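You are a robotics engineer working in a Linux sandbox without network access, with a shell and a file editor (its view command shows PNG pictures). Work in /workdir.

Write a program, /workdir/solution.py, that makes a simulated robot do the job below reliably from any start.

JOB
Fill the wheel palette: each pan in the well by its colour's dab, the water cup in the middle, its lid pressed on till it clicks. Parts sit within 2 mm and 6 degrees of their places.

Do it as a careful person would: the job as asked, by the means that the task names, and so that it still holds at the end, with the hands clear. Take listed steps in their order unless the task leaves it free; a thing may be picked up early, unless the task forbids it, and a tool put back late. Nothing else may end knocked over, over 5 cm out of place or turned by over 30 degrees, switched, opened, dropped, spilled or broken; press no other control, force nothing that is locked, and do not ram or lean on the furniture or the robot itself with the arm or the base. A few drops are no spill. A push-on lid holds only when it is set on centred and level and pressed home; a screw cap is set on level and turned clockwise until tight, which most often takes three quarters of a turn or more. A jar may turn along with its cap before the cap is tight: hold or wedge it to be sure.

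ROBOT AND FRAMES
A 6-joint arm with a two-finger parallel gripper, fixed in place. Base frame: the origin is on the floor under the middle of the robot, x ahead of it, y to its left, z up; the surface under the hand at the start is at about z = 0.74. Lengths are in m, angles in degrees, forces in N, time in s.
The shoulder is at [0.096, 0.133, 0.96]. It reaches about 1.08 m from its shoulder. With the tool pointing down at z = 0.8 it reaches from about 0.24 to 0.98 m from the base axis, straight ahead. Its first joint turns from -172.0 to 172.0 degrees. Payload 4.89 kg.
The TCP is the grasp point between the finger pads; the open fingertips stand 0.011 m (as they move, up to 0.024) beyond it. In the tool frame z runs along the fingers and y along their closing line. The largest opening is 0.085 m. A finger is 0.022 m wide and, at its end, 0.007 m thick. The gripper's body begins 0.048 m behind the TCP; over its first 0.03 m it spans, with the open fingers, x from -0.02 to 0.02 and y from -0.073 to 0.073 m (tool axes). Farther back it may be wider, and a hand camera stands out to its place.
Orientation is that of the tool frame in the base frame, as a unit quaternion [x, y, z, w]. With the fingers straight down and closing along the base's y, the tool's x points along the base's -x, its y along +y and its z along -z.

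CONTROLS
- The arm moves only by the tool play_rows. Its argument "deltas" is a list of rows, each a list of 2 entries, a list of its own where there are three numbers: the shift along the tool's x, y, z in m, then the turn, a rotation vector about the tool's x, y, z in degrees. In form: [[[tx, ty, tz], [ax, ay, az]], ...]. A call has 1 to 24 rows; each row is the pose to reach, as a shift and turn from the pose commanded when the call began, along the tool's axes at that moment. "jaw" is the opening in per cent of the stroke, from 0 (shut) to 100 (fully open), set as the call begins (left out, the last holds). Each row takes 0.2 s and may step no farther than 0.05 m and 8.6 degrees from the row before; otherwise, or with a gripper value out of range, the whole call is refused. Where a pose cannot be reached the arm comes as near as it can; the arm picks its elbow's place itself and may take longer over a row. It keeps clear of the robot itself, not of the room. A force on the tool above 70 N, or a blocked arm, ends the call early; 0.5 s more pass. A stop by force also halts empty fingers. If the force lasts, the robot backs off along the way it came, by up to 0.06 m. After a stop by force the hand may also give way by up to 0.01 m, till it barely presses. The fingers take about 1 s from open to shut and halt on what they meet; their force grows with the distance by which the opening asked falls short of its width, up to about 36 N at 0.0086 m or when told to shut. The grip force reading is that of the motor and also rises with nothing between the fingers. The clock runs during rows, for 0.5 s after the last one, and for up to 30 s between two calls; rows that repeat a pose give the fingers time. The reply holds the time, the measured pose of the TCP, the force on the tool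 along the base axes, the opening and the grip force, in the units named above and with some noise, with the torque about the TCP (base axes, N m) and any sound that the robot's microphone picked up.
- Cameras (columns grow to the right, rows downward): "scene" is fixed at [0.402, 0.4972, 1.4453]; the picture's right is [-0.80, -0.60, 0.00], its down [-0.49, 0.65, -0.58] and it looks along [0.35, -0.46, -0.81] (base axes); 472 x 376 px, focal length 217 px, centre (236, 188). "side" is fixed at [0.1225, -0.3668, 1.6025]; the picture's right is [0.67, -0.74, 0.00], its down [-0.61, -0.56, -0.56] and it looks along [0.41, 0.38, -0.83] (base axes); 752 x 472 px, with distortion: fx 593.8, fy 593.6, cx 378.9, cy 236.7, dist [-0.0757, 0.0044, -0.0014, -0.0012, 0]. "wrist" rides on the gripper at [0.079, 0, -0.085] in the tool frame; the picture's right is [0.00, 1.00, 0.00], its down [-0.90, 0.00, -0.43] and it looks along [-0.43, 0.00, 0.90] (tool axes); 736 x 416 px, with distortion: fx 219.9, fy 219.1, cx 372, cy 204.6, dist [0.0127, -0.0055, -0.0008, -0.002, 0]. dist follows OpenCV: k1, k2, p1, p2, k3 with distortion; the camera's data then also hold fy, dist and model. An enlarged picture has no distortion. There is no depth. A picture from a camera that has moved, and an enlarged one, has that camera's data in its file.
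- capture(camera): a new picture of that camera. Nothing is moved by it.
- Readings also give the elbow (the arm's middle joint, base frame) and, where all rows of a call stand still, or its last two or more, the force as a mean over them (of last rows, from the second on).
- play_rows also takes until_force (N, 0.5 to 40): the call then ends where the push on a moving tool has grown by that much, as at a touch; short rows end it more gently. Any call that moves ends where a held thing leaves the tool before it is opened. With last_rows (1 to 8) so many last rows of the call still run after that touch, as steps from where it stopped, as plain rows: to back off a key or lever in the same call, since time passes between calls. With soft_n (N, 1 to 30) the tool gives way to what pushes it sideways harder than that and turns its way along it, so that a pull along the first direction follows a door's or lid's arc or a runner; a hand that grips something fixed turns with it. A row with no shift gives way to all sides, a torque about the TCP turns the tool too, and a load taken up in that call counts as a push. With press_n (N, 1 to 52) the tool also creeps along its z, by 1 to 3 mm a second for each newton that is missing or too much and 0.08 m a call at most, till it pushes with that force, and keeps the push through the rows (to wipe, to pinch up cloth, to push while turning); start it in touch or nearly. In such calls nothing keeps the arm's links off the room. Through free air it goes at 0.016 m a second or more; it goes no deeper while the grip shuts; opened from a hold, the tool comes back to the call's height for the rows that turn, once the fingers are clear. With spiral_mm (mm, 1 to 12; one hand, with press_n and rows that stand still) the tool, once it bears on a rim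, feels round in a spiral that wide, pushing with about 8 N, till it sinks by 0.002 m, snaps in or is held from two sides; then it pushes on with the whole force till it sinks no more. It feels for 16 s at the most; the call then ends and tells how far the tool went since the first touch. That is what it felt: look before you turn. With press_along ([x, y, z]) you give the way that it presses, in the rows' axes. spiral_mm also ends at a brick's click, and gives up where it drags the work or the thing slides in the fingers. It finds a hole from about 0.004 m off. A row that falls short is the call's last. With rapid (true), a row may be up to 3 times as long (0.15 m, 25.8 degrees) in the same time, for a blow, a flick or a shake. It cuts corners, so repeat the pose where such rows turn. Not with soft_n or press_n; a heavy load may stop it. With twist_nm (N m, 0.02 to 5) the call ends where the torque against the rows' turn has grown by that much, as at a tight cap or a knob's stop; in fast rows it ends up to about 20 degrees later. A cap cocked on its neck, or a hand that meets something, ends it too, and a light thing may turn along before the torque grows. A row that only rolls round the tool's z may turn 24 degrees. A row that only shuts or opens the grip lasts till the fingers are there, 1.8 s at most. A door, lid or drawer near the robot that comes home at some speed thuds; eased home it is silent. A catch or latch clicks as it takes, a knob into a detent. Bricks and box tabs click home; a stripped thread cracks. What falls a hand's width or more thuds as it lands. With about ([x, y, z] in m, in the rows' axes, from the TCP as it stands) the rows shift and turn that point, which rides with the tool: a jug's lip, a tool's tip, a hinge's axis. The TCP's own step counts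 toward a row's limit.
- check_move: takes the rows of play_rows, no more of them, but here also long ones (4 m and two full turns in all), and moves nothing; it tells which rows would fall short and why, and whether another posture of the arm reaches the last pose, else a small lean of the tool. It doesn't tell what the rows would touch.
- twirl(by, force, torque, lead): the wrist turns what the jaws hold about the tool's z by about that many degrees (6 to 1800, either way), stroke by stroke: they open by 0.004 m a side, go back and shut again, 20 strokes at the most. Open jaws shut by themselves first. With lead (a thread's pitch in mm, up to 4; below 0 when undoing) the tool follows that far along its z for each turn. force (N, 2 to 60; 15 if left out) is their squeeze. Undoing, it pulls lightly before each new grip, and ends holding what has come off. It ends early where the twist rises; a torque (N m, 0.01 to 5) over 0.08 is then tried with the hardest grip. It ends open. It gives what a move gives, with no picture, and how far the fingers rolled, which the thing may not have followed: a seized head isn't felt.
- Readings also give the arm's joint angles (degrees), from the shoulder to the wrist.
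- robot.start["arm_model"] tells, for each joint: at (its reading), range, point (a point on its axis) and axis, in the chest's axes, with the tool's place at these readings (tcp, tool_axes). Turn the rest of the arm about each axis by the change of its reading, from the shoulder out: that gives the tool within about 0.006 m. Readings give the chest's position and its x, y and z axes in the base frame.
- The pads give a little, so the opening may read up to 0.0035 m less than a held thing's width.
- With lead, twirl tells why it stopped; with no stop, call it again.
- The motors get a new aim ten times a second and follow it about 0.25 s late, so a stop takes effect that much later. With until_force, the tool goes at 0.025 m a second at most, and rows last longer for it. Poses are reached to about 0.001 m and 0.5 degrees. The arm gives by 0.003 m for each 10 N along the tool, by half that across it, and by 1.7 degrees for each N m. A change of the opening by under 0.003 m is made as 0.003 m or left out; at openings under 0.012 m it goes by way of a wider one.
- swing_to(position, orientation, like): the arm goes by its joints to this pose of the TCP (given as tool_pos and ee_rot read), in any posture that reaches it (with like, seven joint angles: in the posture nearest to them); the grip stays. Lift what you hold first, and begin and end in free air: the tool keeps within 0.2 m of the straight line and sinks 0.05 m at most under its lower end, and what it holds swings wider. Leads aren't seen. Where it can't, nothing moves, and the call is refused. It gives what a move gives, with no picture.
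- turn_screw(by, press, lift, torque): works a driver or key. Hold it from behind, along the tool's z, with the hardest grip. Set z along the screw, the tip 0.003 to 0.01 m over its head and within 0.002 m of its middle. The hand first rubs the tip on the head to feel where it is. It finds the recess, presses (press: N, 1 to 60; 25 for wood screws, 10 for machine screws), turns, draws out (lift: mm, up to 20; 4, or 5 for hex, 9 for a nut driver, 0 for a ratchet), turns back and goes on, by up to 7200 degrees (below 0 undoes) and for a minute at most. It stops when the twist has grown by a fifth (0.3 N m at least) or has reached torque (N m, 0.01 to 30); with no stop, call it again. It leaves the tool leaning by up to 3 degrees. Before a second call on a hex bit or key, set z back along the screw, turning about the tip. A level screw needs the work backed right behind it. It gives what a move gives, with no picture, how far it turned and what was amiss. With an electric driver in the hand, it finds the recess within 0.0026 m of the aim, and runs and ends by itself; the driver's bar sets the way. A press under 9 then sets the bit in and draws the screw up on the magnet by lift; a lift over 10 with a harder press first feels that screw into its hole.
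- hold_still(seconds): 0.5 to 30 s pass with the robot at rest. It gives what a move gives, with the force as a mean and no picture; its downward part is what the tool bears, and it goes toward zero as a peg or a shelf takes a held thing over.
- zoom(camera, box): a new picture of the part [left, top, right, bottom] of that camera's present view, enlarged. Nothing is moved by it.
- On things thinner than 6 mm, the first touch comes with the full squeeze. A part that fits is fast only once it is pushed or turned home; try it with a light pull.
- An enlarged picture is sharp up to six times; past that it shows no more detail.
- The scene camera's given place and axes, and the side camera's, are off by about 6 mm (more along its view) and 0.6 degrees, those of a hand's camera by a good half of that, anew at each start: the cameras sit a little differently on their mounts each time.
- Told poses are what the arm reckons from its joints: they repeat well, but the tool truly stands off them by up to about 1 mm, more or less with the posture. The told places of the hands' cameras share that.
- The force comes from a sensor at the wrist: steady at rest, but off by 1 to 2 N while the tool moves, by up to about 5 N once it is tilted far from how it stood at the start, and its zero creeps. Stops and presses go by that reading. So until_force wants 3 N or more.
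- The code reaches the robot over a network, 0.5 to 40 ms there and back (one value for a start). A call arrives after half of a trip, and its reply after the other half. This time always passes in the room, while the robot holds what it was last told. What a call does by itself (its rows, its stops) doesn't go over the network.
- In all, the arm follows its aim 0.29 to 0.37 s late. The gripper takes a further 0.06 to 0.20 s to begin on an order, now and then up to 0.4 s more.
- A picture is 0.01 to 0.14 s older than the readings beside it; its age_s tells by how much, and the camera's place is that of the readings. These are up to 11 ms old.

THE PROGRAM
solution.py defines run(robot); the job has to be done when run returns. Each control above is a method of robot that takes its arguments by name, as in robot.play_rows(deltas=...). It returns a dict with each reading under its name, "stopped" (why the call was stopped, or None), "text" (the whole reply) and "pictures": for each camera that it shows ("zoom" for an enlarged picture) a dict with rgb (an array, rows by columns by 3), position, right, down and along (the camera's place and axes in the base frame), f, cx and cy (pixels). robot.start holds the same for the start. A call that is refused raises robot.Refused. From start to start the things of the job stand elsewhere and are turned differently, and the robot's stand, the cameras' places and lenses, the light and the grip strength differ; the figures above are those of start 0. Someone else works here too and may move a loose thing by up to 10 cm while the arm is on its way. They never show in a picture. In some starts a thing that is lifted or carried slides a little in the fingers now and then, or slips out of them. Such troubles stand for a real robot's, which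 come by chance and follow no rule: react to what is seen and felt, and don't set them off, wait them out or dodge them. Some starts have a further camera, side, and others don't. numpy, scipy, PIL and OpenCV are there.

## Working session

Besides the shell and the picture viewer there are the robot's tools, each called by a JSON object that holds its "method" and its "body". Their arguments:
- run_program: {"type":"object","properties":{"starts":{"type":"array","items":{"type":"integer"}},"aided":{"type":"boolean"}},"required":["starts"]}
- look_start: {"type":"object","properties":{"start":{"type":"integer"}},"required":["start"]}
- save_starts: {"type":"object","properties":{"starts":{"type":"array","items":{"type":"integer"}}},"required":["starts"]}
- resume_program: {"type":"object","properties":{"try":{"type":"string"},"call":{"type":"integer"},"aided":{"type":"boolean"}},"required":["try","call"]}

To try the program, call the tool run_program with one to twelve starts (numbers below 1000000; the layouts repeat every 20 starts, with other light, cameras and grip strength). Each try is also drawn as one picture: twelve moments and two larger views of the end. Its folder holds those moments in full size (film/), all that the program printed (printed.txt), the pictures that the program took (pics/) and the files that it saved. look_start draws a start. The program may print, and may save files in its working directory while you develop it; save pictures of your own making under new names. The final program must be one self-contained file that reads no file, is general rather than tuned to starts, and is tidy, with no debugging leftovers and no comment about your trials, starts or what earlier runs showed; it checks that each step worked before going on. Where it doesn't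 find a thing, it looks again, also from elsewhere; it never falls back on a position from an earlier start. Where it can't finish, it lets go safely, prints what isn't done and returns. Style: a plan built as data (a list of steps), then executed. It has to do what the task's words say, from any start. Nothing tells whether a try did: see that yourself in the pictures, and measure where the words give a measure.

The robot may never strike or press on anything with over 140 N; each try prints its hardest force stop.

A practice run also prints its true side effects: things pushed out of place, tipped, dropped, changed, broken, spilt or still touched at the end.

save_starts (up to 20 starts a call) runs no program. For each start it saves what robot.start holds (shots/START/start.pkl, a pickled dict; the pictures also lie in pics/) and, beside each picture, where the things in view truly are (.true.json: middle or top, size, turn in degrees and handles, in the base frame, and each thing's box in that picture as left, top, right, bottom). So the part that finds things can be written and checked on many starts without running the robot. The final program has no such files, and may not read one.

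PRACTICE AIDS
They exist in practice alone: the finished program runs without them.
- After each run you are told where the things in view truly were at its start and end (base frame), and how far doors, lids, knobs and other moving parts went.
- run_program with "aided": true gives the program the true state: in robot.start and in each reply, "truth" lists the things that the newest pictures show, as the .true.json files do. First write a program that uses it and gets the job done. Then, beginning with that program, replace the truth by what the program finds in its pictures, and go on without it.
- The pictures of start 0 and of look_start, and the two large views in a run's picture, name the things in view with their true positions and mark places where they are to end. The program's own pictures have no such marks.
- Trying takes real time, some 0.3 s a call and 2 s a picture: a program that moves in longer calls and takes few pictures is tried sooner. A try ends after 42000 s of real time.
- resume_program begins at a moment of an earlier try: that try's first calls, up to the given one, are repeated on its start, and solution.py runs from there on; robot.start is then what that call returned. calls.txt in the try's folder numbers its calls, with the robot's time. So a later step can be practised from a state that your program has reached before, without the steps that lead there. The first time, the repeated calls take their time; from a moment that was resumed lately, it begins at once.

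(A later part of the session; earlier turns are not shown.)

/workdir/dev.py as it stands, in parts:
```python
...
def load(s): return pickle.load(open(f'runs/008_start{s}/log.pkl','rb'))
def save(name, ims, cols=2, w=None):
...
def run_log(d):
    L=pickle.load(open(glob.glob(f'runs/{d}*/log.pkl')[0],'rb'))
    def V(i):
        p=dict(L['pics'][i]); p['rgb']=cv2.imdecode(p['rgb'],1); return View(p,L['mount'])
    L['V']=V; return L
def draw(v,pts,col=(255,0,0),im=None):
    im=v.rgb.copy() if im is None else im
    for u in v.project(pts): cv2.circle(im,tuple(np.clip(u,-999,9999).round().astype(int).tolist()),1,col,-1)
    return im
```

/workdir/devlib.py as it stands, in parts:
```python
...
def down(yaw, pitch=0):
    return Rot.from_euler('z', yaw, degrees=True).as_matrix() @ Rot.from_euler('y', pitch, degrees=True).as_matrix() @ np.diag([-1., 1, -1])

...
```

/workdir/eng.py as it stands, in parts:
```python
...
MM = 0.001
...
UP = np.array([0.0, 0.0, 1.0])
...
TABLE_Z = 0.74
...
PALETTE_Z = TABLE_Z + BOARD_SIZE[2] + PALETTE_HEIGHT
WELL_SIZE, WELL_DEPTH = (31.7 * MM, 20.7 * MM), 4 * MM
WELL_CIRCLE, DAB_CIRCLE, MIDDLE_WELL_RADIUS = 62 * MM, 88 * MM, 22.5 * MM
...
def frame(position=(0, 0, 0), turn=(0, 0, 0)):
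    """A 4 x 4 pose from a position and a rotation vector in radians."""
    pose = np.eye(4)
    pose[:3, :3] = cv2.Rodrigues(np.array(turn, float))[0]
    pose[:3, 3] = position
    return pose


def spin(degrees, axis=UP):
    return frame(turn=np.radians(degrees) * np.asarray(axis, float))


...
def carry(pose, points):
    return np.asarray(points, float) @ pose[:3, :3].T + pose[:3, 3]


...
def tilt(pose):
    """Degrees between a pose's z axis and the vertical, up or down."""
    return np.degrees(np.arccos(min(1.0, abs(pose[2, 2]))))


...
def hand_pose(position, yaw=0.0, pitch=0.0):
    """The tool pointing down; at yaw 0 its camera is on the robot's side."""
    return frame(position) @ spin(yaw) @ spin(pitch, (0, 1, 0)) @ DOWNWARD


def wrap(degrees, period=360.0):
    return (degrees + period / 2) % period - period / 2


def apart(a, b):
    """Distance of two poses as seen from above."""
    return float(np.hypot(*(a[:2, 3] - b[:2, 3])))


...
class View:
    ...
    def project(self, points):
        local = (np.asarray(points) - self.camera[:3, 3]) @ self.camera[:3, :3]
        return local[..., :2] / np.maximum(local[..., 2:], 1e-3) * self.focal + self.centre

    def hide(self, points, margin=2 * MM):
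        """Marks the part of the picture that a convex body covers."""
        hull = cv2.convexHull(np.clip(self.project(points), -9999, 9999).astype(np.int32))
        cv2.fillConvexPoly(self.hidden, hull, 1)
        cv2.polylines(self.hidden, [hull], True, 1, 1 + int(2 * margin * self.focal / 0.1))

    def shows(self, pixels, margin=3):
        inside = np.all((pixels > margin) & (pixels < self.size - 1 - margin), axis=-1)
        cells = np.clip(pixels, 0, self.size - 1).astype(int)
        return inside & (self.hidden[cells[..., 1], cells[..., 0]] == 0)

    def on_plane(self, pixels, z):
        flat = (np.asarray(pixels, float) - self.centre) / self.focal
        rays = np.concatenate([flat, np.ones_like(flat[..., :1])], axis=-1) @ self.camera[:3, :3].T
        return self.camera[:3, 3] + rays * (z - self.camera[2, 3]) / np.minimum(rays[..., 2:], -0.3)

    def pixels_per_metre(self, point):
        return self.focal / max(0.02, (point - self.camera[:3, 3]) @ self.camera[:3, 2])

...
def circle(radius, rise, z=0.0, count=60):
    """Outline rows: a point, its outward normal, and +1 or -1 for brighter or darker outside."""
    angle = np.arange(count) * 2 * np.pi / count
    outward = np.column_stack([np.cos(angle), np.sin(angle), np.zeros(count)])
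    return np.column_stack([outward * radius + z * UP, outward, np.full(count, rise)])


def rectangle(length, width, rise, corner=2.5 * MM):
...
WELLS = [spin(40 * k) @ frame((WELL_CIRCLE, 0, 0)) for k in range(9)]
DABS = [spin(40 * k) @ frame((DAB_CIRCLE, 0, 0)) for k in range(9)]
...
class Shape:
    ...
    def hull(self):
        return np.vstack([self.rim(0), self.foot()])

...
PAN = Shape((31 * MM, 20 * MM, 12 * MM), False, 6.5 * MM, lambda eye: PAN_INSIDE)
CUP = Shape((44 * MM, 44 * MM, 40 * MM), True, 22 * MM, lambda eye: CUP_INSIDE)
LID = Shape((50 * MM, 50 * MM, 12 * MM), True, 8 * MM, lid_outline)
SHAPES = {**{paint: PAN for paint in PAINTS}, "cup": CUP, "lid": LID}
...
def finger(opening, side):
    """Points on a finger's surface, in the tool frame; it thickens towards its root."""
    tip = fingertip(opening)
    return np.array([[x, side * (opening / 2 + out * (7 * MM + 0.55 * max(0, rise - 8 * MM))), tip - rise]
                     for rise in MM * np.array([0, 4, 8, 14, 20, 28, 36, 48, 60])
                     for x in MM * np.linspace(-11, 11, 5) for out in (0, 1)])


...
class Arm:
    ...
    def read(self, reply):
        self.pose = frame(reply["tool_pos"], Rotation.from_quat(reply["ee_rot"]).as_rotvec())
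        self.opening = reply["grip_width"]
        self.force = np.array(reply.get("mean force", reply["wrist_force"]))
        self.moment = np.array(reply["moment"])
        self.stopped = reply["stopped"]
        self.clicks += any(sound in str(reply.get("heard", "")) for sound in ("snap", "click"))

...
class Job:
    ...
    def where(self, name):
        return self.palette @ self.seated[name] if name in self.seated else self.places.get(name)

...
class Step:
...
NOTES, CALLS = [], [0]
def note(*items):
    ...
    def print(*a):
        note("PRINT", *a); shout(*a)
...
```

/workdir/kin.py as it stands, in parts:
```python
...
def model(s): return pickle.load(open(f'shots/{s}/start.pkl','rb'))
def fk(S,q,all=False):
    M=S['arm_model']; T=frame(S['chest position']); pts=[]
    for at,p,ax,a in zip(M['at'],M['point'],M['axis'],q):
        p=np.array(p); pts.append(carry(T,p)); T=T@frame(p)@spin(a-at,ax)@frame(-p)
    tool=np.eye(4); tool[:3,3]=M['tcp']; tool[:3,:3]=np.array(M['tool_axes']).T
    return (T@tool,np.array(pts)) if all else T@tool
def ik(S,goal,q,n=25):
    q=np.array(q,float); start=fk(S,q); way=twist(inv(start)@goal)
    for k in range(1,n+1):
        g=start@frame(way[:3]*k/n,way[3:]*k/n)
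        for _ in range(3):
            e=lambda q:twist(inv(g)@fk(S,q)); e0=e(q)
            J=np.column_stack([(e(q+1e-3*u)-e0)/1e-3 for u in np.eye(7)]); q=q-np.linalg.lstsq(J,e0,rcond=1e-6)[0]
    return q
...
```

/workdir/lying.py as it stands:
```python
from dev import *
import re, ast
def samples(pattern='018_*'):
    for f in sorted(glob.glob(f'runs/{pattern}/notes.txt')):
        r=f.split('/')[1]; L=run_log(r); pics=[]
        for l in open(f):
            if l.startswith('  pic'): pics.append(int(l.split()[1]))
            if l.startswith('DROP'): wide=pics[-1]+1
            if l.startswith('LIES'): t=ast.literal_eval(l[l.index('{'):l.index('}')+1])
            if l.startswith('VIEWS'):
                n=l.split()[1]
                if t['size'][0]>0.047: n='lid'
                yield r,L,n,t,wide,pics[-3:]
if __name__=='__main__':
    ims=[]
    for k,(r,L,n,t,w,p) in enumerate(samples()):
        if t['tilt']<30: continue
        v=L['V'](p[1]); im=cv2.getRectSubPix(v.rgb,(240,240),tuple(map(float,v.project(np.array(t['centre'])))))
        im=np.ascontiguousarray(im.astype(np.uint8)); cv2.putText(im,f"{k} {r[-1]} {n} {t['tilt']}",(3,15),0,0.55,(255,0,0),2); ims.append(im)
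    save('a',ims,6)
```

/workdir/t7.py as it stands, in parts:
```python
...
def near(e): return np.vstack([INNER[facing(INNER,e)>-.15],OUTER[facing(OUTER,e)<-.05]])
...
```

View /workdir/v/a.png

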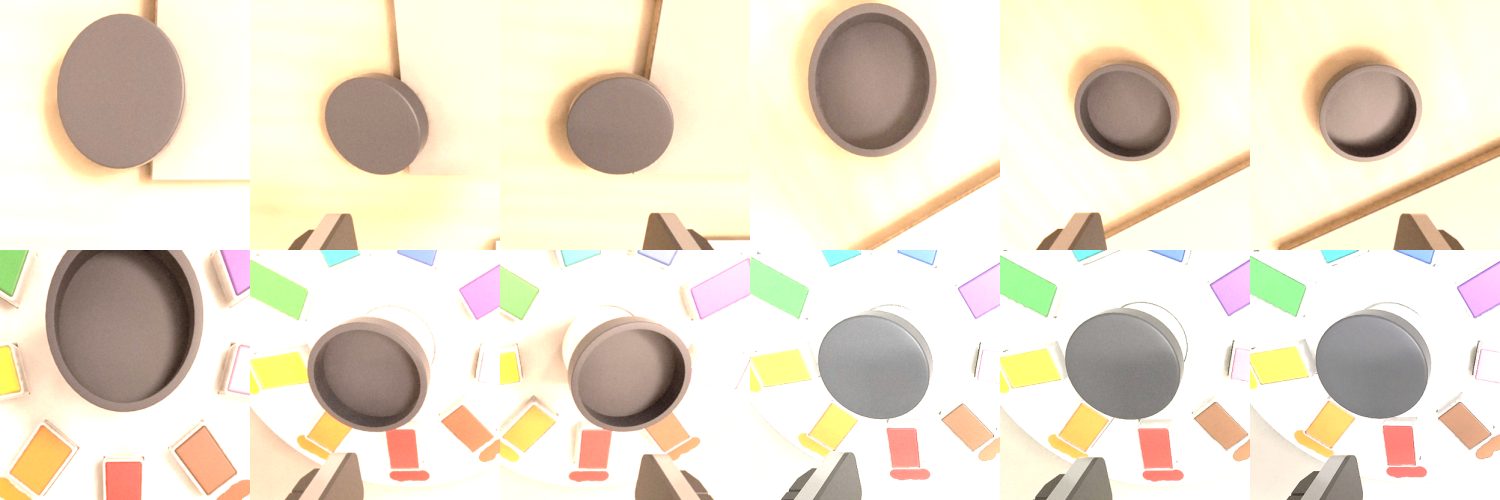

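View /workdir/start0/pics/000_side.png

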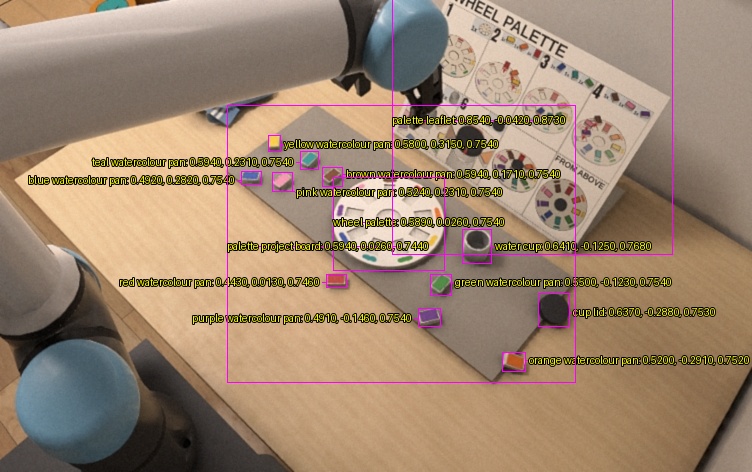

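```bash
cd /workdir && python - <<'E'
from kin import *
import json
c=json.load(open('start0/pics/000_side.json')); 
R=np.column_stack([c['right'],c['down'],c['along']])
for u in ((16,178),(200,385),(285,470),(135,60),(750,455)):
    d=R@np.array([(u[0]-c['cx'])/c['f'],(u[1]-c['cy'])/c['f'],1]); print(u,(np.array(c['position'])+d*(0.74-c['position'][2])/d[2])*1000)
px=[]
for s in range(20):
    t=json.load(open(glob.glob(f'shots/{s}/pics/*scene*.true.json')[0])); t=t if isinstance(t,list) else t.get('things',t)
    p=[x['centre'] for x in t if x['name']=='wheel palette']; b=[(x['centre'],x.get('yaw')) for x in t if 'board' in x['name']]
    px.append(p[0][:2] if p else None)
print(px)
S=model(0)
for x in (0.38,0.45,0.55,0.65):
  for y in (-0.15,0.0,0.2):
    for yaw in (-90,):
        q=ik(S,hand_pose((x,y,0.77),yaw),S['joint angles'],8); q=ik(S,hand_pose((x,y,0.765),yaw,62),q,8)
        P=fk(S,q,True)[1]
        print(x,y,yaw,q,'z',(P[4:,2]-0.74)*1e3, 'wrist',P[5]*1e3)
E
```

```text
(16, 178) [193.7 619.2 740. ]
(200, 385) [174.6  43.2 740. ]
(285, 470) [ 177.6 -140.9  740. ]
(135, 60) [540.1 735.9 740. ]
(750, 455) [ 630.5 -609.3  740. ]
[[0.589, 0.026], [0.639, 0.026], [0.639, -0.024], None, None, [0.739, -0.074], [0.739, 0.126], None, None, [0.739, 0.126], None, [0.639, -0.024], None, [0.639, -0.024], None, [0.639, -0.024], [0.589, 0.076], [0.639, 0.026], [0.789, -0.024], [0.639, 0.076]]
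0.38 -0.15 -90 [-64.7  33.7   0.  119.1  93.3  67.8  12.5] z [224.8 224.8  91.7] wrist [ 358.3 -317.9  964.8]
0.38 0.0 -90 [-54.1  27.2   0.  136.3 106.7  58.8  18.8] z [222.2 222.2  91.7] wrist [ 347.8 -169.3  962.2]
0.38 0.2 -90 [-27.2  27.9  -0.  149.7 137.   38.2  42.4] z [203.7 203.8  91.7] wrist [312.5  20.9 943.8]
0.45 -0.15 -90 [-57.6  37.4   0.  111.1  90.7  61.7  16.6] z [223.2 223.2  91.7] wrist [ 421.4 -318.8  963.2]
0.45 0.0 -90 [-46.3  31.2  -0.  127.1 104.7  52.4  24.2] z [219.1 219.2  91.7] wrist [ 409.  -170.9  959.2]
0.45 0.2 -90 [-22.1  31.3   0.  139.3 135.3  35.1  49.1] z [196.3 196.4  91.7] wrist [374.4  16.9 936.4]
0.55 -0.15 -90 [-49.3  43.7   0.   97.7  86.5  54.8  22. ] z [220.4 220.5  91.7] wrist [ 512.5 -320.2  960.5]
0.55 0.0 -90 [-38.1  37.7  -0.  112.9 101.4  46.   30.9] z [214.3 214.4  91.7] wrist [ 498.6 -173.5  954.4]
0.55 0.2 -90 [-17.5  37.2   0.  123.8 131.6  32.6  56.2] z [187.7 187.8  91.7] wrist [466.9  12.4 927.8]
0.65 -0.15 -90 [-42.8  51.4  -0.   81.7  81.1  49.6  26.9] z [217.3 217.4  91.7] wrist [ 604.8 -321.9  957.4]
0.65 0.0 -90 [-32.2  45.3   0.   96.9  97.1  41.7  36.7] z [209.4 209.4  91.7] wrist [ 590.3 -176.1  949.4]
0.65 0.2 -90 [-14.5  44.1   0.  107.1 126.2  31.2  61.2] z [181.1 181.1  91.7] wrist [562.4   8.8 921.1]
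```

```bash
cd /workdir && cat > src/37_overturned.py <<'E'
# ---------------------------------------------------------------- parts that lie any way up

DIRECTIONS = 12


class Clues:
    """The edges in a view that are neither hidden nor on the known lines."""

    def __init__(self, view, lines, least):
        image = cv2.GaussianBlur(np.log(view.rgb + 50), (0, 0), 1.0)
        dx, dy = (np.int16(1000 * cv2.Sobel(image, -1, *order)) for order in ((1, 0), (0, 1)))
        edges = cv2.Canny(dx, dy, 4000 * least, 8000 * least, L2gradient=True)
        self.view, self.scale = view, view.pixels_per_metre(view.on_plane(view.size / 2, PALETTE_Z))
        self.unclear = view.hidden.copy()
        for line in lines:
            cv2.polylines(self.unclear, [np.int32(16 * np.clip(view.project(line), -999, 9999))], True, 1,
                          int(2 + 1.5 * MM * self.scale), shift=4)
        self.cells = np.nonzero(edges * (self.unclear == 0))
        self.slant = np.angle(((dx[self.cells] + 1j * dy[self.cells]) ** 2).sum(axis=1))

    def clusters(self):
        """Places where such edges run in several directions, as round a small thing."""
        sums = np.zeros((*self.unclear.shape, 3), np.float32)
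        sums[self.cells] = np.column_stack([np.ones(len(self.slant)), np.cos(self.slant), np.sin(self.slant)])
        sums = cv2.GaussianBlur(sums, (0, 0), 14 * MM * self.scale)
        strength = (sums[..., 0] - np.hypot(sums[..., 1], sums[..., 2])) * self.scale * MM
        reach = 2 * int(15 * MM * self.scale) + 1
        peaks = np.argwhere((strength > 0.008) & (strength == cv2.dilate(strength, np.ones((reach, reach)))))
        return [frame(self.view.on_plane(cell[::-1], PALETTE_Z)) for cell in peaks]

    def distances(self):
        """For each direction of an edge, how far each pixel is from one; NaN where it can't be told."""
        maps = []
        for direction in np.arange(DIRECTIONS) * 360 / DIRECTIONS:
            blank = np.ones_like(self.unclear)
            blank[self.cells] = np.abs(wrap(np.degrees(self.slant) - direction)) > 40
            maps.append(cv2.distanceTransform(blank, cv2.DIST_L2, 3) / self.scale)
        return np.where(self.unclear, np.nan, maps)


def creases(shape):
    """Points on a shape's edges, about its centre, and the normals of the two faces that meet at each."""
    half = np.array(shape.size) / 2 - 0.3 * MM
    corners = circle(half[0], 0, count=20)[:, :3] if shape.round else half * [[1, 1, 0], [-1, 1, 0], [-1, -1, 0], [1, -1, 0]]
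    sides = np.roll(corners, -1, axis=0) - corners
    normals = np.cross(sides, UP) / norm(sides, axis=1, keepdims=True)
    rows = []
    for corner, side, normal, last in zip(corners, sides, normals, np.roll(normals, 1, axis=0)):
        for start, way, other in ((corner + half[2] * UP, side, UP), (corner - half[2] * UP, side, -UP),
                                  (corner - half[2] * UP, 2 * half[2] * UP, last)):
            count = max(1, round(norm(way) / (5.5 * MM)))
            rows += [(start + way * (k + 0.5) / count, normal, other) for k in range(count)]
    return np.array(rows).transpose(1, 0, 2)


def match_silhouette(shape, clues, near):
    """The pose, any way up, whose silhouettes lie best on the clues, and the share of them that does."""
    points, first, second = creases(shape)
    tangents = np.cross(first, second)
    tangents *= 1e-4 / norm(tangents, axis=1, keepdims=True)
    maps = [clue.distances() for clue in clues]
    random = np.random.default_rng(0)

    def merit(centres, turns, slack):
        total, count = np.zeros(len(centres)), np.zeros(len(centres))
        for clue, distance in zip(clues, maps):
            eye = np.einsum("ni,nij->nj", clue.view.camera[:3, 3] - centres, turns)
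            which, crease = np.nonzero((eye @ first.T > (points * first).sum(axis=1))
                                       != (eye @ second.T > (points * second).sum(axis=1)))
            places = centres[which] + np.einsum("nij,nj->ni", turns[which], points[crease])
            pixels = clue.view.project(places)
            along = clue.view.project(places + np.einsum("nij,nj->ni", turns[which], tangents[crease])) - pixels
            direction = np.round(np.arctan2(along[:, 0], -along[:, 1]) * DIRECTIONS / np.pi).astype(int) % DIRECTIONS
            column, row = np.clip(pixels + 0.5, 0, clue.view.size - 1).astype(int).T
            fit = np.nan_to_num(1 / (1 + (distance[direction, row, column] / slack) ** 2), nan=0.4)
            total += np.bincount(which, fit, len(centres))
            count += np.bincount(which, minlength=len(centres))
        return total / count

    count = 24000
    quarters = 90 * random.integers(0, 2, (count, 2)) + random.normal(0, 1, (count, 2)) * random.choice((0, 30), (count, 1))
    turns = Rotation.from_euler("xyz", np.c_[quarters, random.uniform(0, 360, count)], degrees=True).as_matrix()
    centres = np.r_[near[:2, 3], TABLE_Z] + MM * random.uniform((-22, -22, 0), (22, 22, 30), (count, 3))
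    centres[:, 2] += (turns[:, 2] @ points.T).max(axis=1)
    scores = merit(centres, turns, 3 * MM)
    for keep, slack in zip(np.geomspace(400, 8, 16).astype(int), np.geomspace(3 * MM, 0.6 * MM, 16)):
        best = np.argsort(-scores)[:keep]
        brood = 4000 // keep
        steps = random.normal(0, slack, (keep, brood, 6)) * np.linspace(0, 0.8, brood)[:, None]
        centres = (centres[best, None] + steps[..., :3]).reshape(-1, 3)
        turns = (Rotation.from_rotvec(steps[..., 3:].reshape(-1, 3) / half_diagonal(shape)).as_matrix()
                 @ np.repeat(turns[best], brood, axis=0))
        scores = merit(centres, turns, slack).reshape(keep, brood)
        winners = np.arange(keep) * brood + scores.argmax(axis=1)
        centres, turns, scores = centres[winners], turns[winners], scores.max(axis=1)
    pose = frame(centres[scores.argmax()], Rotation.from_matrix(turns[scores.argmax()]).as_rotvec())
    return pose @ frame(shape.size[2] / 2 * UP), scores.max()


def half_diagonal(shape):
    return 0.4 * norm(shape.size)


def flipped(shape, pose):
    return pose @ frame(-shape.size[2] * UP) @ spin(180, (1, 0, 0))


def mouth_sign(shape, views, pose):
    """Above zero if the top end is open or painted, below if it is plain; weighed by how well it shows."""
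    sign = 0.0
    for view in views:
        eye = carry(inv(pose), view.camera[:3, 3])
        squareness = eye[2] / norm(eye)
        if squareness > 0.1:
            if shape.round:
                rim, within = (np.log(view.colours(carry(pose, circle(shape.size[0] / 2 - inset, 0)[:, :3])).mean(axis=1) + 5)
                               for inset in (1.4 * MM, 4.6 * MM))
                contrast = np.mean(np.abs(rim - within))
            else:
                colours = view.colours(carry(pose, rectangle(20 * MM, 10 * MM, 0)[:, :3]))
                contrast = np.median(np.ptp(colours, axis=1) / colours.max(axis=1))
            note("mouth", round(squareness, 2), round(float(contrast), 2))
            sign += squareness ** 2 * np.clip(contrast / (0.1 if shape.round else 0.2) - 1, -1, 1)
    return sign


def right_way_round(shape, views, pose):
    """Tells a part's top from its underside: a pan's paint and the cup's hollow are on top, the lid's is below."""
    other = flipped(shape, pose)
    on_top = mouth_sign(shape, views, pose) > mouth_sign(shape, views, other)
    return pose if on_top != (shape is LID) else other


E
python - <<'E'
import re
s=open('/workdir/src/10_geometry.py').read()
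s=s.replace('''    """Degrees between a pose's z axis and the vertical, up or down."""
    return np.degrees(np.arccos(min(1.0, abs(pose[2, 2]))))''','''    """Degrees between a pose's z axis and straight up."""
    return np.degrees(np.arccos(np.clip(pose[2, 2], -1, 1)))''')
open('/workdir/src/10_geometry.py','w').write(s)
E
cat > t_lying.py <<'E'
from lying import *
import eng, time
np.set_printoptions(precision=1,suppress=True,linewidth=170)
def lines_of(st):
    P=st['palette']; out=[]
    for w in WELLS:
        for z in (0,-WELL_DEPTH): out.append(carry(P@w,np.array([[1,1,0],[-1,1,0],[-1,-1,0],[1,-1,0]])*(*WELL_SIZE,0)/2+z*UP))
    for z in (0,-WELL_DEPTH): out.append(carry(P,circle(MIDDLE_WELL_RADIUS,0,z)[:,:3]))
    return out
def prep(L,i,name):
    v=L['V'](i); st=L['pics'][i]['state']
    for s in (1,-1): v.hide(carry(st['tool'],finger(st['opening'],s)))
    for n in SHAPES:
        p=st['palette']@st['seated'][n] if n in st['seated'] else st['places'].get(n)
        if p is not None and n!=name: v.hide(carry(p,SHAPES[n].hull()))
    for d in DABS: v.hide(carry(st['palette']@d,np.array([[1,1,0],[-1,1,0],[-1,-1,0],[1,-1,0]])*(4.5*MM,11*MM,0)),1.5*MM)
    return v,lines_of(st)
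if __name__=='__main__':
  rng=np.random.default_rng(1); ims=[]
  for k,(r,L,n,t,w,p) in enumerate(samples()):
    if k not in (3,4,6,11,17,19,20,22,23,26,28,29,30,33,35,36,37): continue
    vs=[prep(L,i,n) for i in p]; t0=time.time()
    cl=[Clues(v,l,0.016) for v,l in vs]; sh=SHAPES[n]
    pose,sc=match_silhouette(sh,cl,frame(np.array(t['centre'])+rng.uniform(-.012,.012,3)))
    eng.NOTES.clear(); pose=right_way_round(sh,[v for v,_ in vs],pose)
    c=carry(pose,-sh.size[2]/2*UP)
    print(k,n,f'{sc:.2f}',(c-t['centre'])/MM,f'tilt {tilt(pose):.0f}/{t["tilt"]} {time.time()-t0:.1f}s',[x.split('#')[0][6:].strip() for x in eng.NOTES])
    v=vs[1][0]; im=v.rgb.copy(); im[cl[1].unclear>0]*=0.6; im[cl[1].cells]=(0,255,0)
    im=draw(v,carry(pose@frame(-sh.size[2]/2*UP),creases(sh)[0]),im=im)
    ims.append(cv2.getRectSubPix(im,(240,240),tuple(map(float,v.project(np.array(t['centre']))))))
  save('a',ims,6)
E
python t_lying.py
```

```text
3 blue 0.82 [ 0.4 -0.2  0.9] tilt 92/90 1.8s ['0.200 0.370', '0.300 0.170']
4 teal 0.84 [ 0.2 -0.4 -0. ] tilt 38/40 1.7s ['0.740 0.650', '0.570 0.630', '0.920 0.640']
6 brown 0.91 [ 0.2 -0.3  0.8] tilt 91/90 1.7s ['0.420 0.110']
11 green 0.71 [ 0.3 -1.4  0. ] tilt 90/90 1.8s ['0.290 0.080', '0.230 0.350']
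17 blue 0.90 [-1.1  0.   1.3] tilt 175/180 1.8s ['1.000 0.050', '0.870 0.060', '0.900 0.050']
19 green 0.80 [ 0.5 -0.4  1.5] tilt 91/90 1.7s ['0.440 0.400']
20 brown 0.82 [-0.  -0.4  0.5] tilt 91/90 1.7s ['0.290 0.160', '0.250 0.340']
22 purple 0.87 [-0.9 -0.1  1.1] tilt 177/180 1.8s ['0.990 0.050', '0.900 0.070', '0.870 0.050']
23 cup 0.76 [-1.2 -0.3  2.1] tilt 91/90 2.6s ['0.210 0.050', '0.170 0.280']
26 blue 0.68 [-0.2  0.   0. ] tilt 87/90 1.7s ['0.310 0.160', '0.190 0.230']
28 green 0.72 [-0.1 -1.1  1.7] tilt 124/125 1.8s ['0.500 0.070', '0.860 0.080', '0.480 0.070']
29 pink 0.91 [-0.6 -0.2  0.7] tilt 179/180 1.6s ['0.990 0.070', '0.890 0.070', '0.910 0.070']
30 cup 0.67 [-0.8 -1.3  1.3] tilt 87/90 2.5s ['0.280 0.560']
33 blue 0.91 [-0.5 -0.   0.2] tilt 176/180 1.6s ['0.990 0.000', '0.930 0.030', '0.910 0.030']
35 green 0.88 [-0.4  0.   0.3] tilt 178/180 1.6s ['0.990 0.030', '0.910 0.050', '0.920 0.030']
36 brown 0.86 [-0.3 -0.  -0.1] tilt 98/96 1.6s ['0.170 0.080', '0.550 0.090']
37 pink 0.84 [-0.1  0.4 -0.4] tilt 177/180 1.7s ['1.000 0.030', '0.890 0.050', '0.870 0.030']
```

View /workdir/v/a.png

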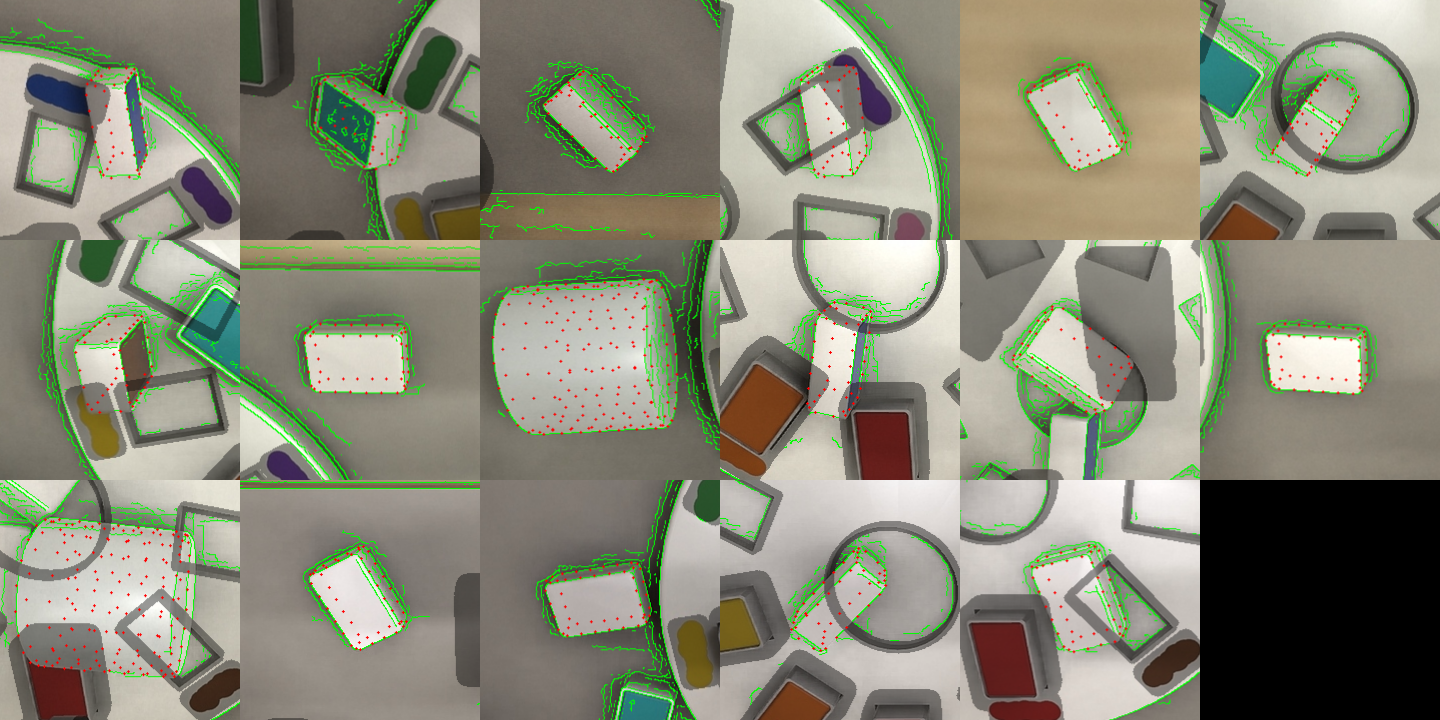

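```bash
cd /workdir && python - <<'E'
s=open('src/37_overturned.py').read()
old=s[s.index('    """The edges in a view that are neither'):s.index('    def clusters')]
new='''    """The sharp edges in a view that are neither hidden nor on the known lines."""

    def __init__(self, view, lines):
        self.view, self.scale = view, view.pixels_per_metre(view.on_plane(view.size / 2, PALETTE_Z))
        self.unclear = view.hidden.copy()
        for line in lines:
            cv2.polylines(self.unclear, [np.int32(16 * np.clip(view.project(line), -999, 9999))], True, 1,
                          int(2 + 1.5 * MM * self.scale), shift=4)
        images = (cv2.GaussianBlur(1000 * np.log(view.rgb + 50), (0, 0), blur) for blur in (1.0, 2.5))
        fine, coarse = (cv2.Sobel(image, -1, 1, 0) + 1j * cv2.Sobel(image, -1, 0, 1) for image in images)
        edges = cv2.Canny(np.int16(fine.real), np.int16(fine.imag), 64, 128, L2gradient=True)
        sharp = norm(fine, axis=2) > 1.25 * norm(coarse, axis=2) + 20
        self.cells = np.nonzero(edges * sharp * (self.unclear == 0))
        self.slant = np.angle((fine[self.cells] ** 2).sum(axis=1))

'''
s=s.replace(old,new); open('src/37_overturned.py','w').write(s)
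E
sed -i 's/Clues(v,l,0.016)/Clues(v,l)/' t_lying.py && python t_lying.py | cut -c1-60
cat > t_stray.py <<'E'
from t_lying import *
ims=[]; rng=np.random.default_rng(0)
for k,(r,L,n,t,w,p) in enumerate(samples()):
    if k not in (3,4,6,11,17,19,22,23,26,29,30,33,35,36,37): continue
    v,l=prep(L,w,n); c=Clues(v,l); cs=c.clusters(); tr=frame(t['centre'])
    d=sorted(apart(x,tr) for x in cs)
    vs=[prep(L,i,n) for i in p]; cl=[Clues(*x) for x in vs]
    for q in cl: q.view.hide(carry(tr,circle(0.024,0)[:,:3]*(1.4 if n=='cup' else 1)),0); q.cells=tuple(a[q.view.hidden[q.cells]==0] for a in q.cells) if False else q.cells
    fp=[]
    for dy in (0.06,-0.06):
        for sh in (PAN,CUP,LID):
            pose,sc=match_silhouette(sh,cl,frame(np.array(t['centre'])+(0,dy,0)))
            if apart(pose,tr)>0.02: fp.append(sc)
    print(k,n,len(cs),np.array(d[:2])/MM,'false',np.array(fp)*100)
    im=v.rgb.copy(); im[c.unclear>0]*=0.6; im[c.cells]=(0,255,0)
    for x in cs: cv2.circle(im,tuple(v.project(x[:3,3]).astype(int).tolist()),12,(255,0,0),2)
    if k in (3,6,22,33,35,37): ims.append(im)
save('b',ims,2)
E
python t_stray.py
```

```text
3 blue 0.83 [ 0.4 -0.2  0.8] tilt 92/90 2.0s ['0.300 0.170',
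4 teal 0.85 [ 0.2 -0.3  0.4] tilt 39/40 1.7s ['0.730 0.650',
6 brown 0.92 [ 0.1 -0.5  0.7] tilt 90/90 1.6s ['0.390 0.110'
11 green 0.71 [ 0.2 -1.5  0.4] tilt 89/90 1.7s ['0.260 0.350
17 blue 0.90 [-0.9 -0.3  0.5] tilt 177/180 1.7s ['0.980 0.05
19 green 0.80 [ 0.7 -0.3  1. ] tilt 91/90 1.7s ['0.440 0.400
20 brown 0.82 [ 0.1 -0.5  1.5] tilt 91/90 1.8s ['0.300 0.160
22 purple 0.87 [-0.9 -0.1  1.1] tilt 176/180 1.9s ['0.990 0.
23 cup 0.71 [-0.8 -0.5  1.2] tilt 90/90 2.4s ['0.200 0.040',
26 blue 0.68 [-0.1 -0.3  0.7] tilt 90/90 1.6s ['0.350 0.160'
28 green 0.73 [-0.1 -1.2  1.7] tilt 124/125 1.7s ['0.500 0.0
29 pink 0.90 [-0.6 -0.2  0.5] tilt 179/180 1.8s ['0.990 0.07
30 cup 0.66 [-0.9 -1.1  1. ] tilt 89/90 2.5s ['0.110 0.020',
33 blue 0.91 [-0.8  0.   0.2] tilt 177/180 1.6s ['1.000 0.00
35 green 0.89 [-0.4  0.1  0.4] tilt 178/180 1.9s ['0.990 0.0
36 brown 0.83 [-0.4  0.  -0.2] tilt 98/96 1.7s ['0.160 0.080
37 pink 0.84 [-0.1  0.4 -0.4] tilt 177/180 1.7s ['1.000 0.03
3 blue 20 [19.1 73.6] false [36.3 31.4 36.8 47.1 42.5 44.7]
4 teal 18 [ 5.4 89.9] false [49.7 39.5 47.6 25.8 36.3]
6 brown 23 [ 14.1 119.5] false [51.6 44.2 49.8 44.5 43.4 44.5]
11 green 15 [19.5 58.2] false [27.3 24.  21.4 43.7 26.2 31.7]
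17 blue 22 [  9.4 116.7] false [19.9 21.9 14.5 19.1 22.4 17.7]
19 green 15 [14.9 50. ] false [44.4 37.3 40.9 75.2 36.3 48.6]
22 purple 17 [13.9 68.5] false [41.5 31.5 36.  49.6 40.6 48. ]
23 cup 13 [17.3 22.6] false [67.2 38.7 40.9 34.9 16.3 19.4]
26 blue 20 [28.6 60.9] false [49.1 36.6 42.  49.4 45.4 46.8]
29 pink 12 [15.6 71.2] false [21.7 23.9 18.5 48.5 39.1 43.9]
30 cup 12 [38.1 81. ] false [55.6 34.3 47.2 68.1 36.6 48.1]
33 blue 20 [14.1 15.5] false [72.7 32.5 46.4 52.8 42.  44.4]
35 green 8 [39.9 64.3] false [50.6 44.2 46.6 34.5 22.  28.5]
36 brown 16 [16.9 61.9] false [46.2 36.4 38.7 50.9 43.7 44.5]
37 pink 16 [ 4.3 58.1] false [45.8 43.2 45.3 50.6 43.1 45.6]
```

View /workdir/v/b.png

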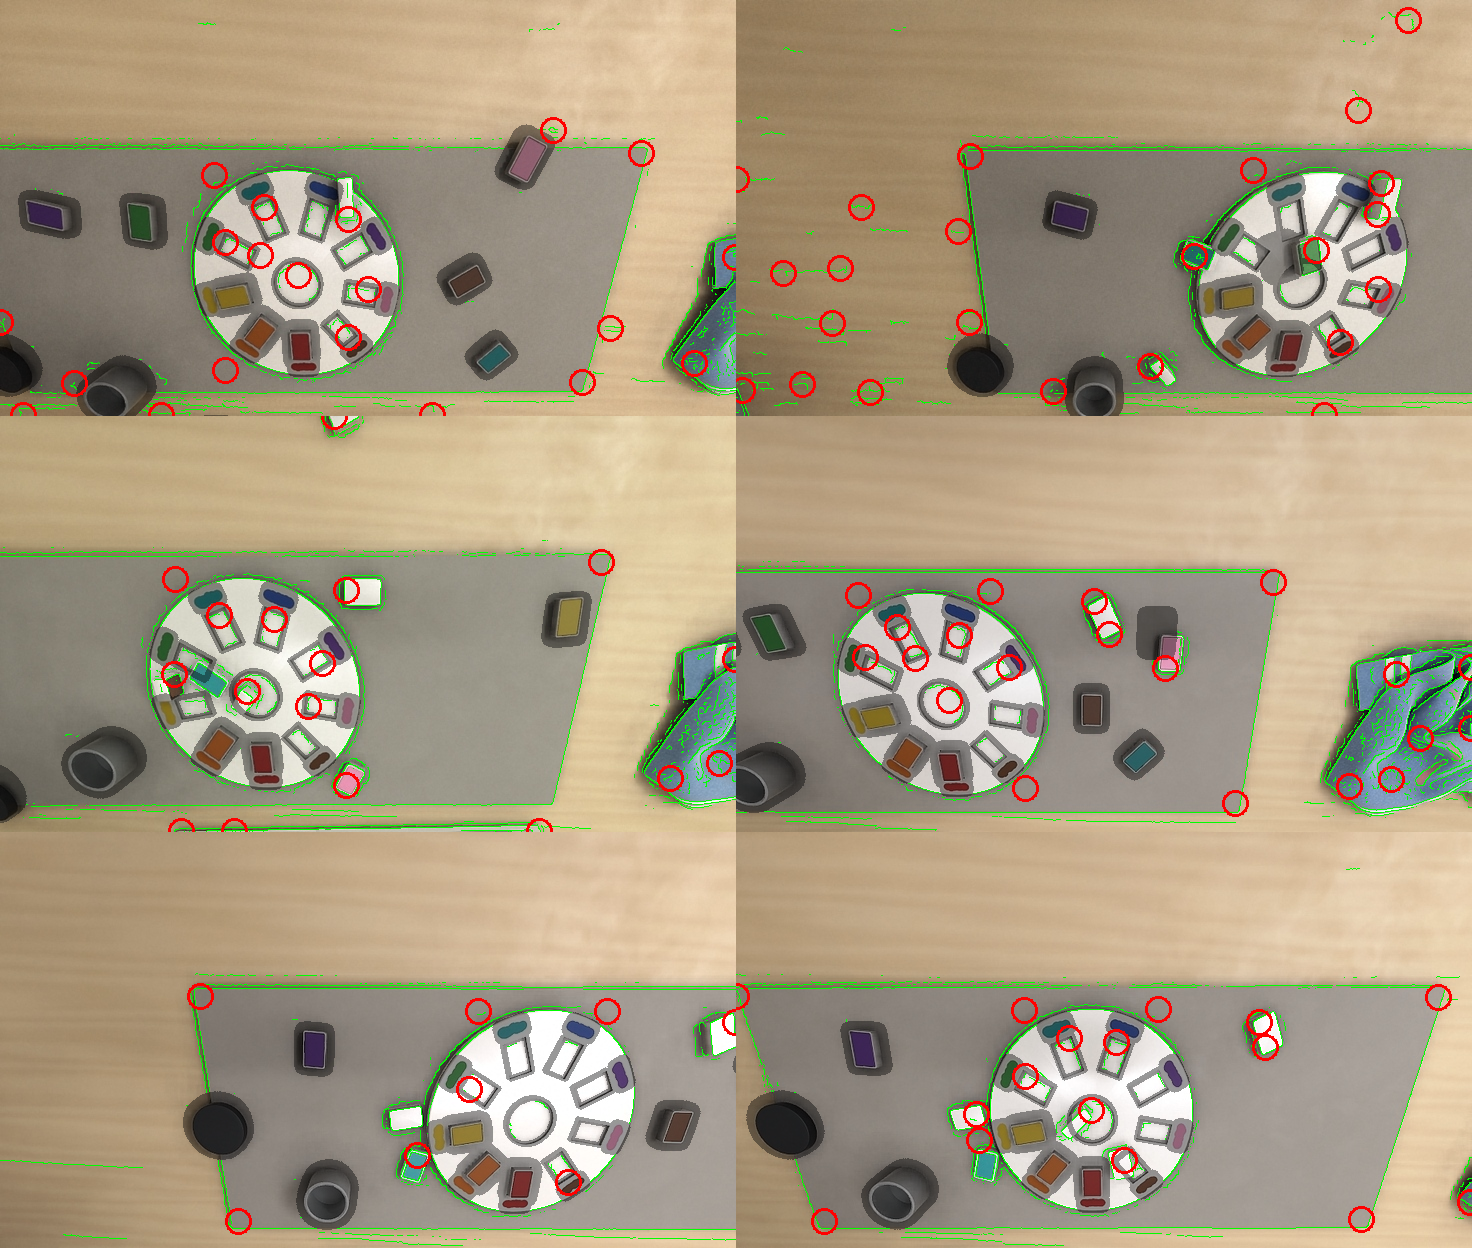

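```bash
cd /workdir && python - <<'E'
s=open('src/37_overturned.py').read()
old=s[s.index('    def clusters'):s.index('    def distances')]
new='''    def likely_places(self, count):
        """Places drawn at random from where the edges run in several directions, as round a small thing."""
        sums = np.zeros((*self.unclear.shape, 3), np.float32)
        sums[self.cells] = np.column_stack([np.ones(len(self.slant)), np.cos(self.slant), np.sin(self.slant)])
        sums = cv2.GaussianBlur(sums, (0, 0), 12 * MM * self.scale).astype(float)
        weights = np.clip(sums[..., 0] - np.hypot(sums[..., 1], sums[..., 2]), 1e-3, 0.03) ** 2
        cells = np.unravel_index(RANDOM.choice(weights.size, count, p=weights.ravel() / weights.sum()), weights.shape)
        return self.view.on_plane(np.column_stack(cells[::-1]), PALETTE_Z)[:, :2]

'''
s=s.replace(old,new)
s=s.replace("DIRECTIONS = 12\n","DIRECTIONS = 12\nRANDOM = np.random.default_rng(0)\n")
old=s[s.index('def match_silhouette'):s.index('def flipped')]
new='''def silhouette_share(edges, clues, centres, turns, slack):
    """For many poses at once: how much of a shape's silhouettes lies on the clues, within `slack` pixels."""
    points, first, second = edges
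    tangents = np.cross(first, second)
    tangents *= 1e-4 / norm(tangents, axis=1, keepdims=True)
    total, count = np.zeros((2, len(centres)))
    for clue in clues:
        eye = np.einsum("ni,nij->nj", clue.view.camera[:3, 3] - centres, turns)
        which, edge = np.nonzero((eye @ first.T > (points * first).sum(axis=1))
                                 != (eye @ second.T > (points * second).sum(axis=1)))
        places = centres[which] + np.einsum("nij,nj->ni", turns[which], points[edge])
        pixels = clue.view.project(places)
        along = clue.view.project(places + np.einsum("nij,nj->ni", turns[which], tangents[edge])) - pixels
        direction = np.round(np.arctan2(along[:, 0], -along[:, 1]) * DIRECTIONS / np.pi).astype(int) % DIRECTIONS
        column, row = np.clip(pixels + 0.5, 0, clue.view.size - 1).astype(int).T
        fit = np.nan_to_num(1 / (1 + (clue.distances[direction, row, column] / slack) ** 2), nan=0.4)
        total += np.bincount(which, fit, len(centres))
        count += np.bincount(which, minlength=len(centres))
    return total / count


def match_silhouette(shape, clues, places):
    """Tries a shape any way up at each place and improves the best tries. Returns (share, pose), best first."""
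    edges, count, scale = creases(shape), len(places), clues[0].scale
    lying = 90 * RANDOM.integers(0, 2, (count, 2)) + RANDOM.normal(0, 1, (count, 2)) * RANDOM.choice((0, 30), (count, 1))
    turns = Rotation.from_euler("xyz", np.c_[lying, RANDOM.uniform(0, 360, count)], degrees=True).as_matrix()
    centres = np.c_[places, RANDOM.uniform(TABLE_Z, PALETTE_Z + 10 * MM, count) + (turns[:, 2] @ edges[0].T).max(axis=1)]
    shares = np.concatenate([silhouette_share(edges, clues, centres[batch], turns[batch], 3 * MM * scale)
                             for batch in np.array_split(np.arange(count), 8)])
    for keep, slack in zip(np.geomspace(800, 50, 16).astype(int), np.geomspace(3 * MM * scale, 1.4, 16)):
        best, brood = np.argsort(-shares)[:keep], 6400 // keep
        steps = RANDOM.normal(0, slack / scale, (keep, brood, 6)) * np.linspace(0, 0.8, brood)[:, None]
        centres = (centres[best, None] + steps[..., :3]).reshape(-1, 3)
        turns = (Rotation.from_rotvec(steps[..., 3:].reshape(-1, 3) / (0.4 * norm(shape.size))).as_matrix()
                 @ np.repeat(turns[best], brood, axis=0))
        shares = silhouette_share(edges, clues, centres, turns, slack).reshape(keep, brood)
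        winners = np.arange(keep) * brood + shares.argmax(axis=1)
        centres, turns, shares = centres[winners], turns[winners], shares.max(axis=1)
    return [(shares[k], frame(centres[k], Rotation.from_matrix(turns[k]).as_rotvec()) @ frame(shape.size[2] / 2 * UP))
            for k in np.argsort(-shares)]


'''
s=s.replace(old,new)
old=s[s.index('    def distances'):s.index('def creases')]
s=s.replace(old,"\n")
s=s.replace('''        self.slant = np.angle((fine[self.cells] ** 2).sum(axis=1))
''','''        self.slant = np.angle((fine[self.cells] ** 2).sum(axis=1))
        self.distances = np.array([self.distance_map(k * 360 / DIRECTIONS) for k in range(DIRECTIONS)])

    def distance_map(self, slant):
        """How far each pixel is from an edge of about that slant; NaN where it can't be told."""
        blank = np.ones_like(self.unclear)
        blank[self.cells] = np.abs(wrap(np.degrees(self.slant) - slant)) > 40
        return np.where(self.unclear, np.nan, cv2.distanceTransform(blank, cv2.DIST_L2, 3))
''')
open('src/37_overturned.py','w').write(s)
t=open('t_lying.py').read()
t=t.replace("pose,sc=match_silhouette(sh,cl,frame(np.array(t['centre'])+rng.uniform(-.012,.012,3)))","sc,pose=match_silhouette(sh,cl,np.array(t['centre'][:2])+rng.uniform(-.012,.012,2)+rng.uniform(-.022,.022,(24000,2)))[0]")
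open('t_lying.py','w').write(t)
E
python t_lying.py | cut -c1-52
cat > t_stray.py <<'E'
from t_lying import *
ims=[]; rng=np.random.default_rng(0)
for k,(r,L,n,t,w,p) in enumerate(samples()):
    if k not in (3,4,6,11,17,19,20,22,23,26,28,29,30,33,35,36,37): continue
    t0=time.time(); v,l=prep(L,w,n); c=Clues(v,l); tr=frame(t['centre']); B=L['pics'][w]['state']['board']; sh=SHAPES[n]
    pl=c.likely_places(100000); pl=pl[np.all(pl-B[:2,3]<(0.135,0.36),axis=1)]
    out=[]
    for sc,pose in match_silhouette(sh,[c],pl):
        cen=pose@frame(-sh.size[2]/2*UP)
        if all(apart(cen,o)>0.02 for _,o in out): out.append((sc,cen))
    print(k,n,len(pl),[f'{sc:.2f}@{apart(o,tr)/MM:.0f}' for sc,o in out[:6]],f'{time.time()-t0:.0f}s')
E
python t_stray.py
```

```text
3 blue 0.78 [ 0.5 -0.2  0.7] tilt 92/90 2.5s ['0.300
4 teal 0.75 [-0.1  0.4 -0.3] tilt 42/40 2.4s ['0.690
6 brown 0.88 [ 0.1 -0.5  1. ] tilt 89/90 1.9s ['0.39
11 green 0.66 [ 0.1 -1.5 -0.1] tilt 90/90 2.1s ['0.2
17 blue 0.84 [-0.7 -0.3  0.4] tilt 176/180 2.2s ['0.
19 green 0.74 [ 0.5 -0.4  0.5] tilt 91/90 2.2s ['0.4
20 brown 0.76 [ 0.1 -0.4  0.5] tilt 91/90 2.1s ['0.2
22 purple 0.80 [-0.9 -0.2  1.1] tilt 176/180 2.3s ['
23 cup 0.65 [-1.2 -0.4  1.9] tilt 90/90 3.1s ['0.190
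26 blue 0.64 [-0.9 -0.5  0.4] tilt 94/90 2.3s ['0.41
28 green 0.75 [33.4 -6.1  0.9] tilt 91/125 2.3s ['0.
29 pink 0.84 [-0.7 -0.1  1. ] tilt 176/180 2.2s ['1.
30 cup 0.61 [-0.7 -1.2  1.3] tilt 89/90 3.3s ['0.260
33 blue 0.86 [-0.8 -0.1  0. ] tilt 175/180 2.2s ['0.
35 green 0.82 [-0.4  0.1  0.2] tilt 178/180 2.2s ['0
36 brown 0.80 [-0.4  0.1 -0.1] tilt 97/96 2.3s ['0.1
37 pink 0.78 [-0.1  0.4 -0. ] tilt 177/180 2.4s ['1.
3 blue 62778 ['0.89@2', '0.79@257', '0.78@31', '0.77@283'] 1s
4 teal 94215 ['0.95@4', '0.91@164', '0.84@232'] 2s
6 brown 97832 ['0.95@6', '0.92@120', '0.90@462'] 2s
11 green 58299 ['0.85@154', '0.79@140', '0.78@115'] 1s
17 blue 39213 ['0.92@368', '0.88@356', '0.84@465', '0.84@484', '0.82@388', '0.79@9'] 1s
19 green 97356 ['0.97@8', '0.93@154', '0.89@266', '0.83@33'] 2s
20 brown 96799 ['0.97@71', '0.90@6', '0.82@34'] 1s
22 purple 62619 ['0.97@177', '0.97@0'] 1s
23 cup 99298 ['0.96@2'] 2s
26 blue 79173 ['0.91@137', '0.89@359', '0.89@123', '0.88@122', '0.87@184', '0.84@108'] 1s
28 green 93553 ['0.95@211', '0.93@38', '0.93@66', '0.90@196', '0.90@66', '0.90@88'] 1s
29 pink 39744 ['0.97@4'] 1s
30 cup 81895 ['0.69@44', '0.69@9', '0.66@87', '0.66@107', '0.63@116', '0.57@44'] 2s
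33 blue 33063 ['1.00@0'] 1s
35 green 99913 ['0.99@1', '0.93@48'] 2s
36 brown 91731 ['0.97@191', '0.96@103', '0.94@3', '0.91@101', '0.88@71'] 1s
37 pink 95173 ['0.96@176', '0.96@154', '0.93@57', '0.92@133', '0.90@1'] 1s
```

```bash
cd /workdir && cat runs/*/notes.txt | grep "STOP" | sed -E 's/ +STOP (stopped in row [0-9]+: )?//' | cut -c1-32 | sort | uniq -c | sort -rn | head -12; grep -rh "passed its\|blocked" runs/*/notes.txt runs/*/printed.txt 2>/dev/null | cut -c1-200 | sort | uniq | head -4
cat > t_lid.py <<'E'
from dev import *
import eng,re
for f in sorted(glob.glob('runs/011_*/notes.txt')):
    L=run_log(f.split('/')[1]); pics=[]; out=[]
    for l in open(f):
        if l.startswith('  pic'): pics.append(int(l.split()[1]))
        if l.startswith('measure lid') or l.startswith('measure cup'):
            x=np.array(re.search(r'\[(.*?)\]',l)[1].split(),float); T=frame(x[:3]/1e3,x[3:]/57.3)
            eng.NOTES.clear(); s=mouth_sign(SHAPES[l.split()[1]],[L['V'](i) for i in pics[-3:]],T)
            out.append(l.split()[1]+' '+'/'.join(n.split()[2][1:4] for n in eng.NOTES))
    print(f[9:16],out)
E
python t_lid.py
```

```text
    239 the force on the tool changed by
     76 the force on the tool changed b 
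     39 the force on the tool passed its
      9 it sank and bears again, or is h
      8 the arm was blocked (arm near th
      6 the held thing left the tool; th
      6 the arm was blocked (forearm on 
      1 the held thing left the tool; t 
      1 TRY [1.60 0.00] ok [4.00 0.14 -9
      1 TRY [1.00 0.00] ok [3.09 0.32 -9
      1 TRY [0.00 1.60][2.32 1.10 -10.75
      1 TRY [0.00 1.00] ok [2.57 1.07 -9
  STOP stopped in row 1: the arm was blocked (arm near th None t 382.900 [0.7209, -0.2926, 0.9047] [10.4, -45.8, 18.2] 0.036  #290
  STOP stopped in row 1: the arm was blocked (forearm on  None t 181.600 [0.8938, -0.2556, 0.8918] [-9.7, -21.9, 16.8] 0.044  #136
  STOP stopped in row 1: the arm was blocked (forearm on  None t 329.100 [0.8858, -0.3773, 0.8571] [20.7, -31.6, -15.5] 0.082  #254
  STOP stopped in row 1: the arm was blocked (forearm on  None t 329.700 [0.8898, -0.3536, 0.8577] [-1.0, 1.2, -1.5] 0.085  #256
start23 ['cup .72/.82/.79', 'cup .66/.80/.75', 'lid .03/.03/.04', 'lid .60/.69/.90', 'lid .64/.60/.80', 'lid .63/.61/.80', 'lid .64/.60/.80', 'lid .63/.59/.80', 'lid .59/.59/.80']
start28 ['cup .68/.81/.72', 'cup .64/.82/.73', 'lid .06/.03/.05', 'lid .06/.04/.05']
start29 ['cup .70/.81/.74', 'cup .70/.83/.77', 'lid .06/.03/.05', 'lid .07/.04/.06']
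start30 ['cup .62/.81/.70', 'cup .71/.84/.71', 'cup .66/.79/.69', 'lid .05/.05/.06', 'lid .06/.05/.05']
start31 ['cup .67/.81/.80', 'cup .63/.81/.76', 'lid .05/.04/.06', 'lid .07/.05/.06']
start33 ['cup .69/.80/.73', 'cup .69/.80/.75', 'lid .03/.02/.05', 'lid .07/.04/.06']
start35 ['cup .56/.79/.71', 'cup .62/.83/.74', 'lid .06/.05/.05', 'lid .06/.05/.06']
start36 ['cup .68/.82/.75', 'cup .68/.81/.74', 'lid .06/.05/.05', 'lid .07/.06/.06']
```

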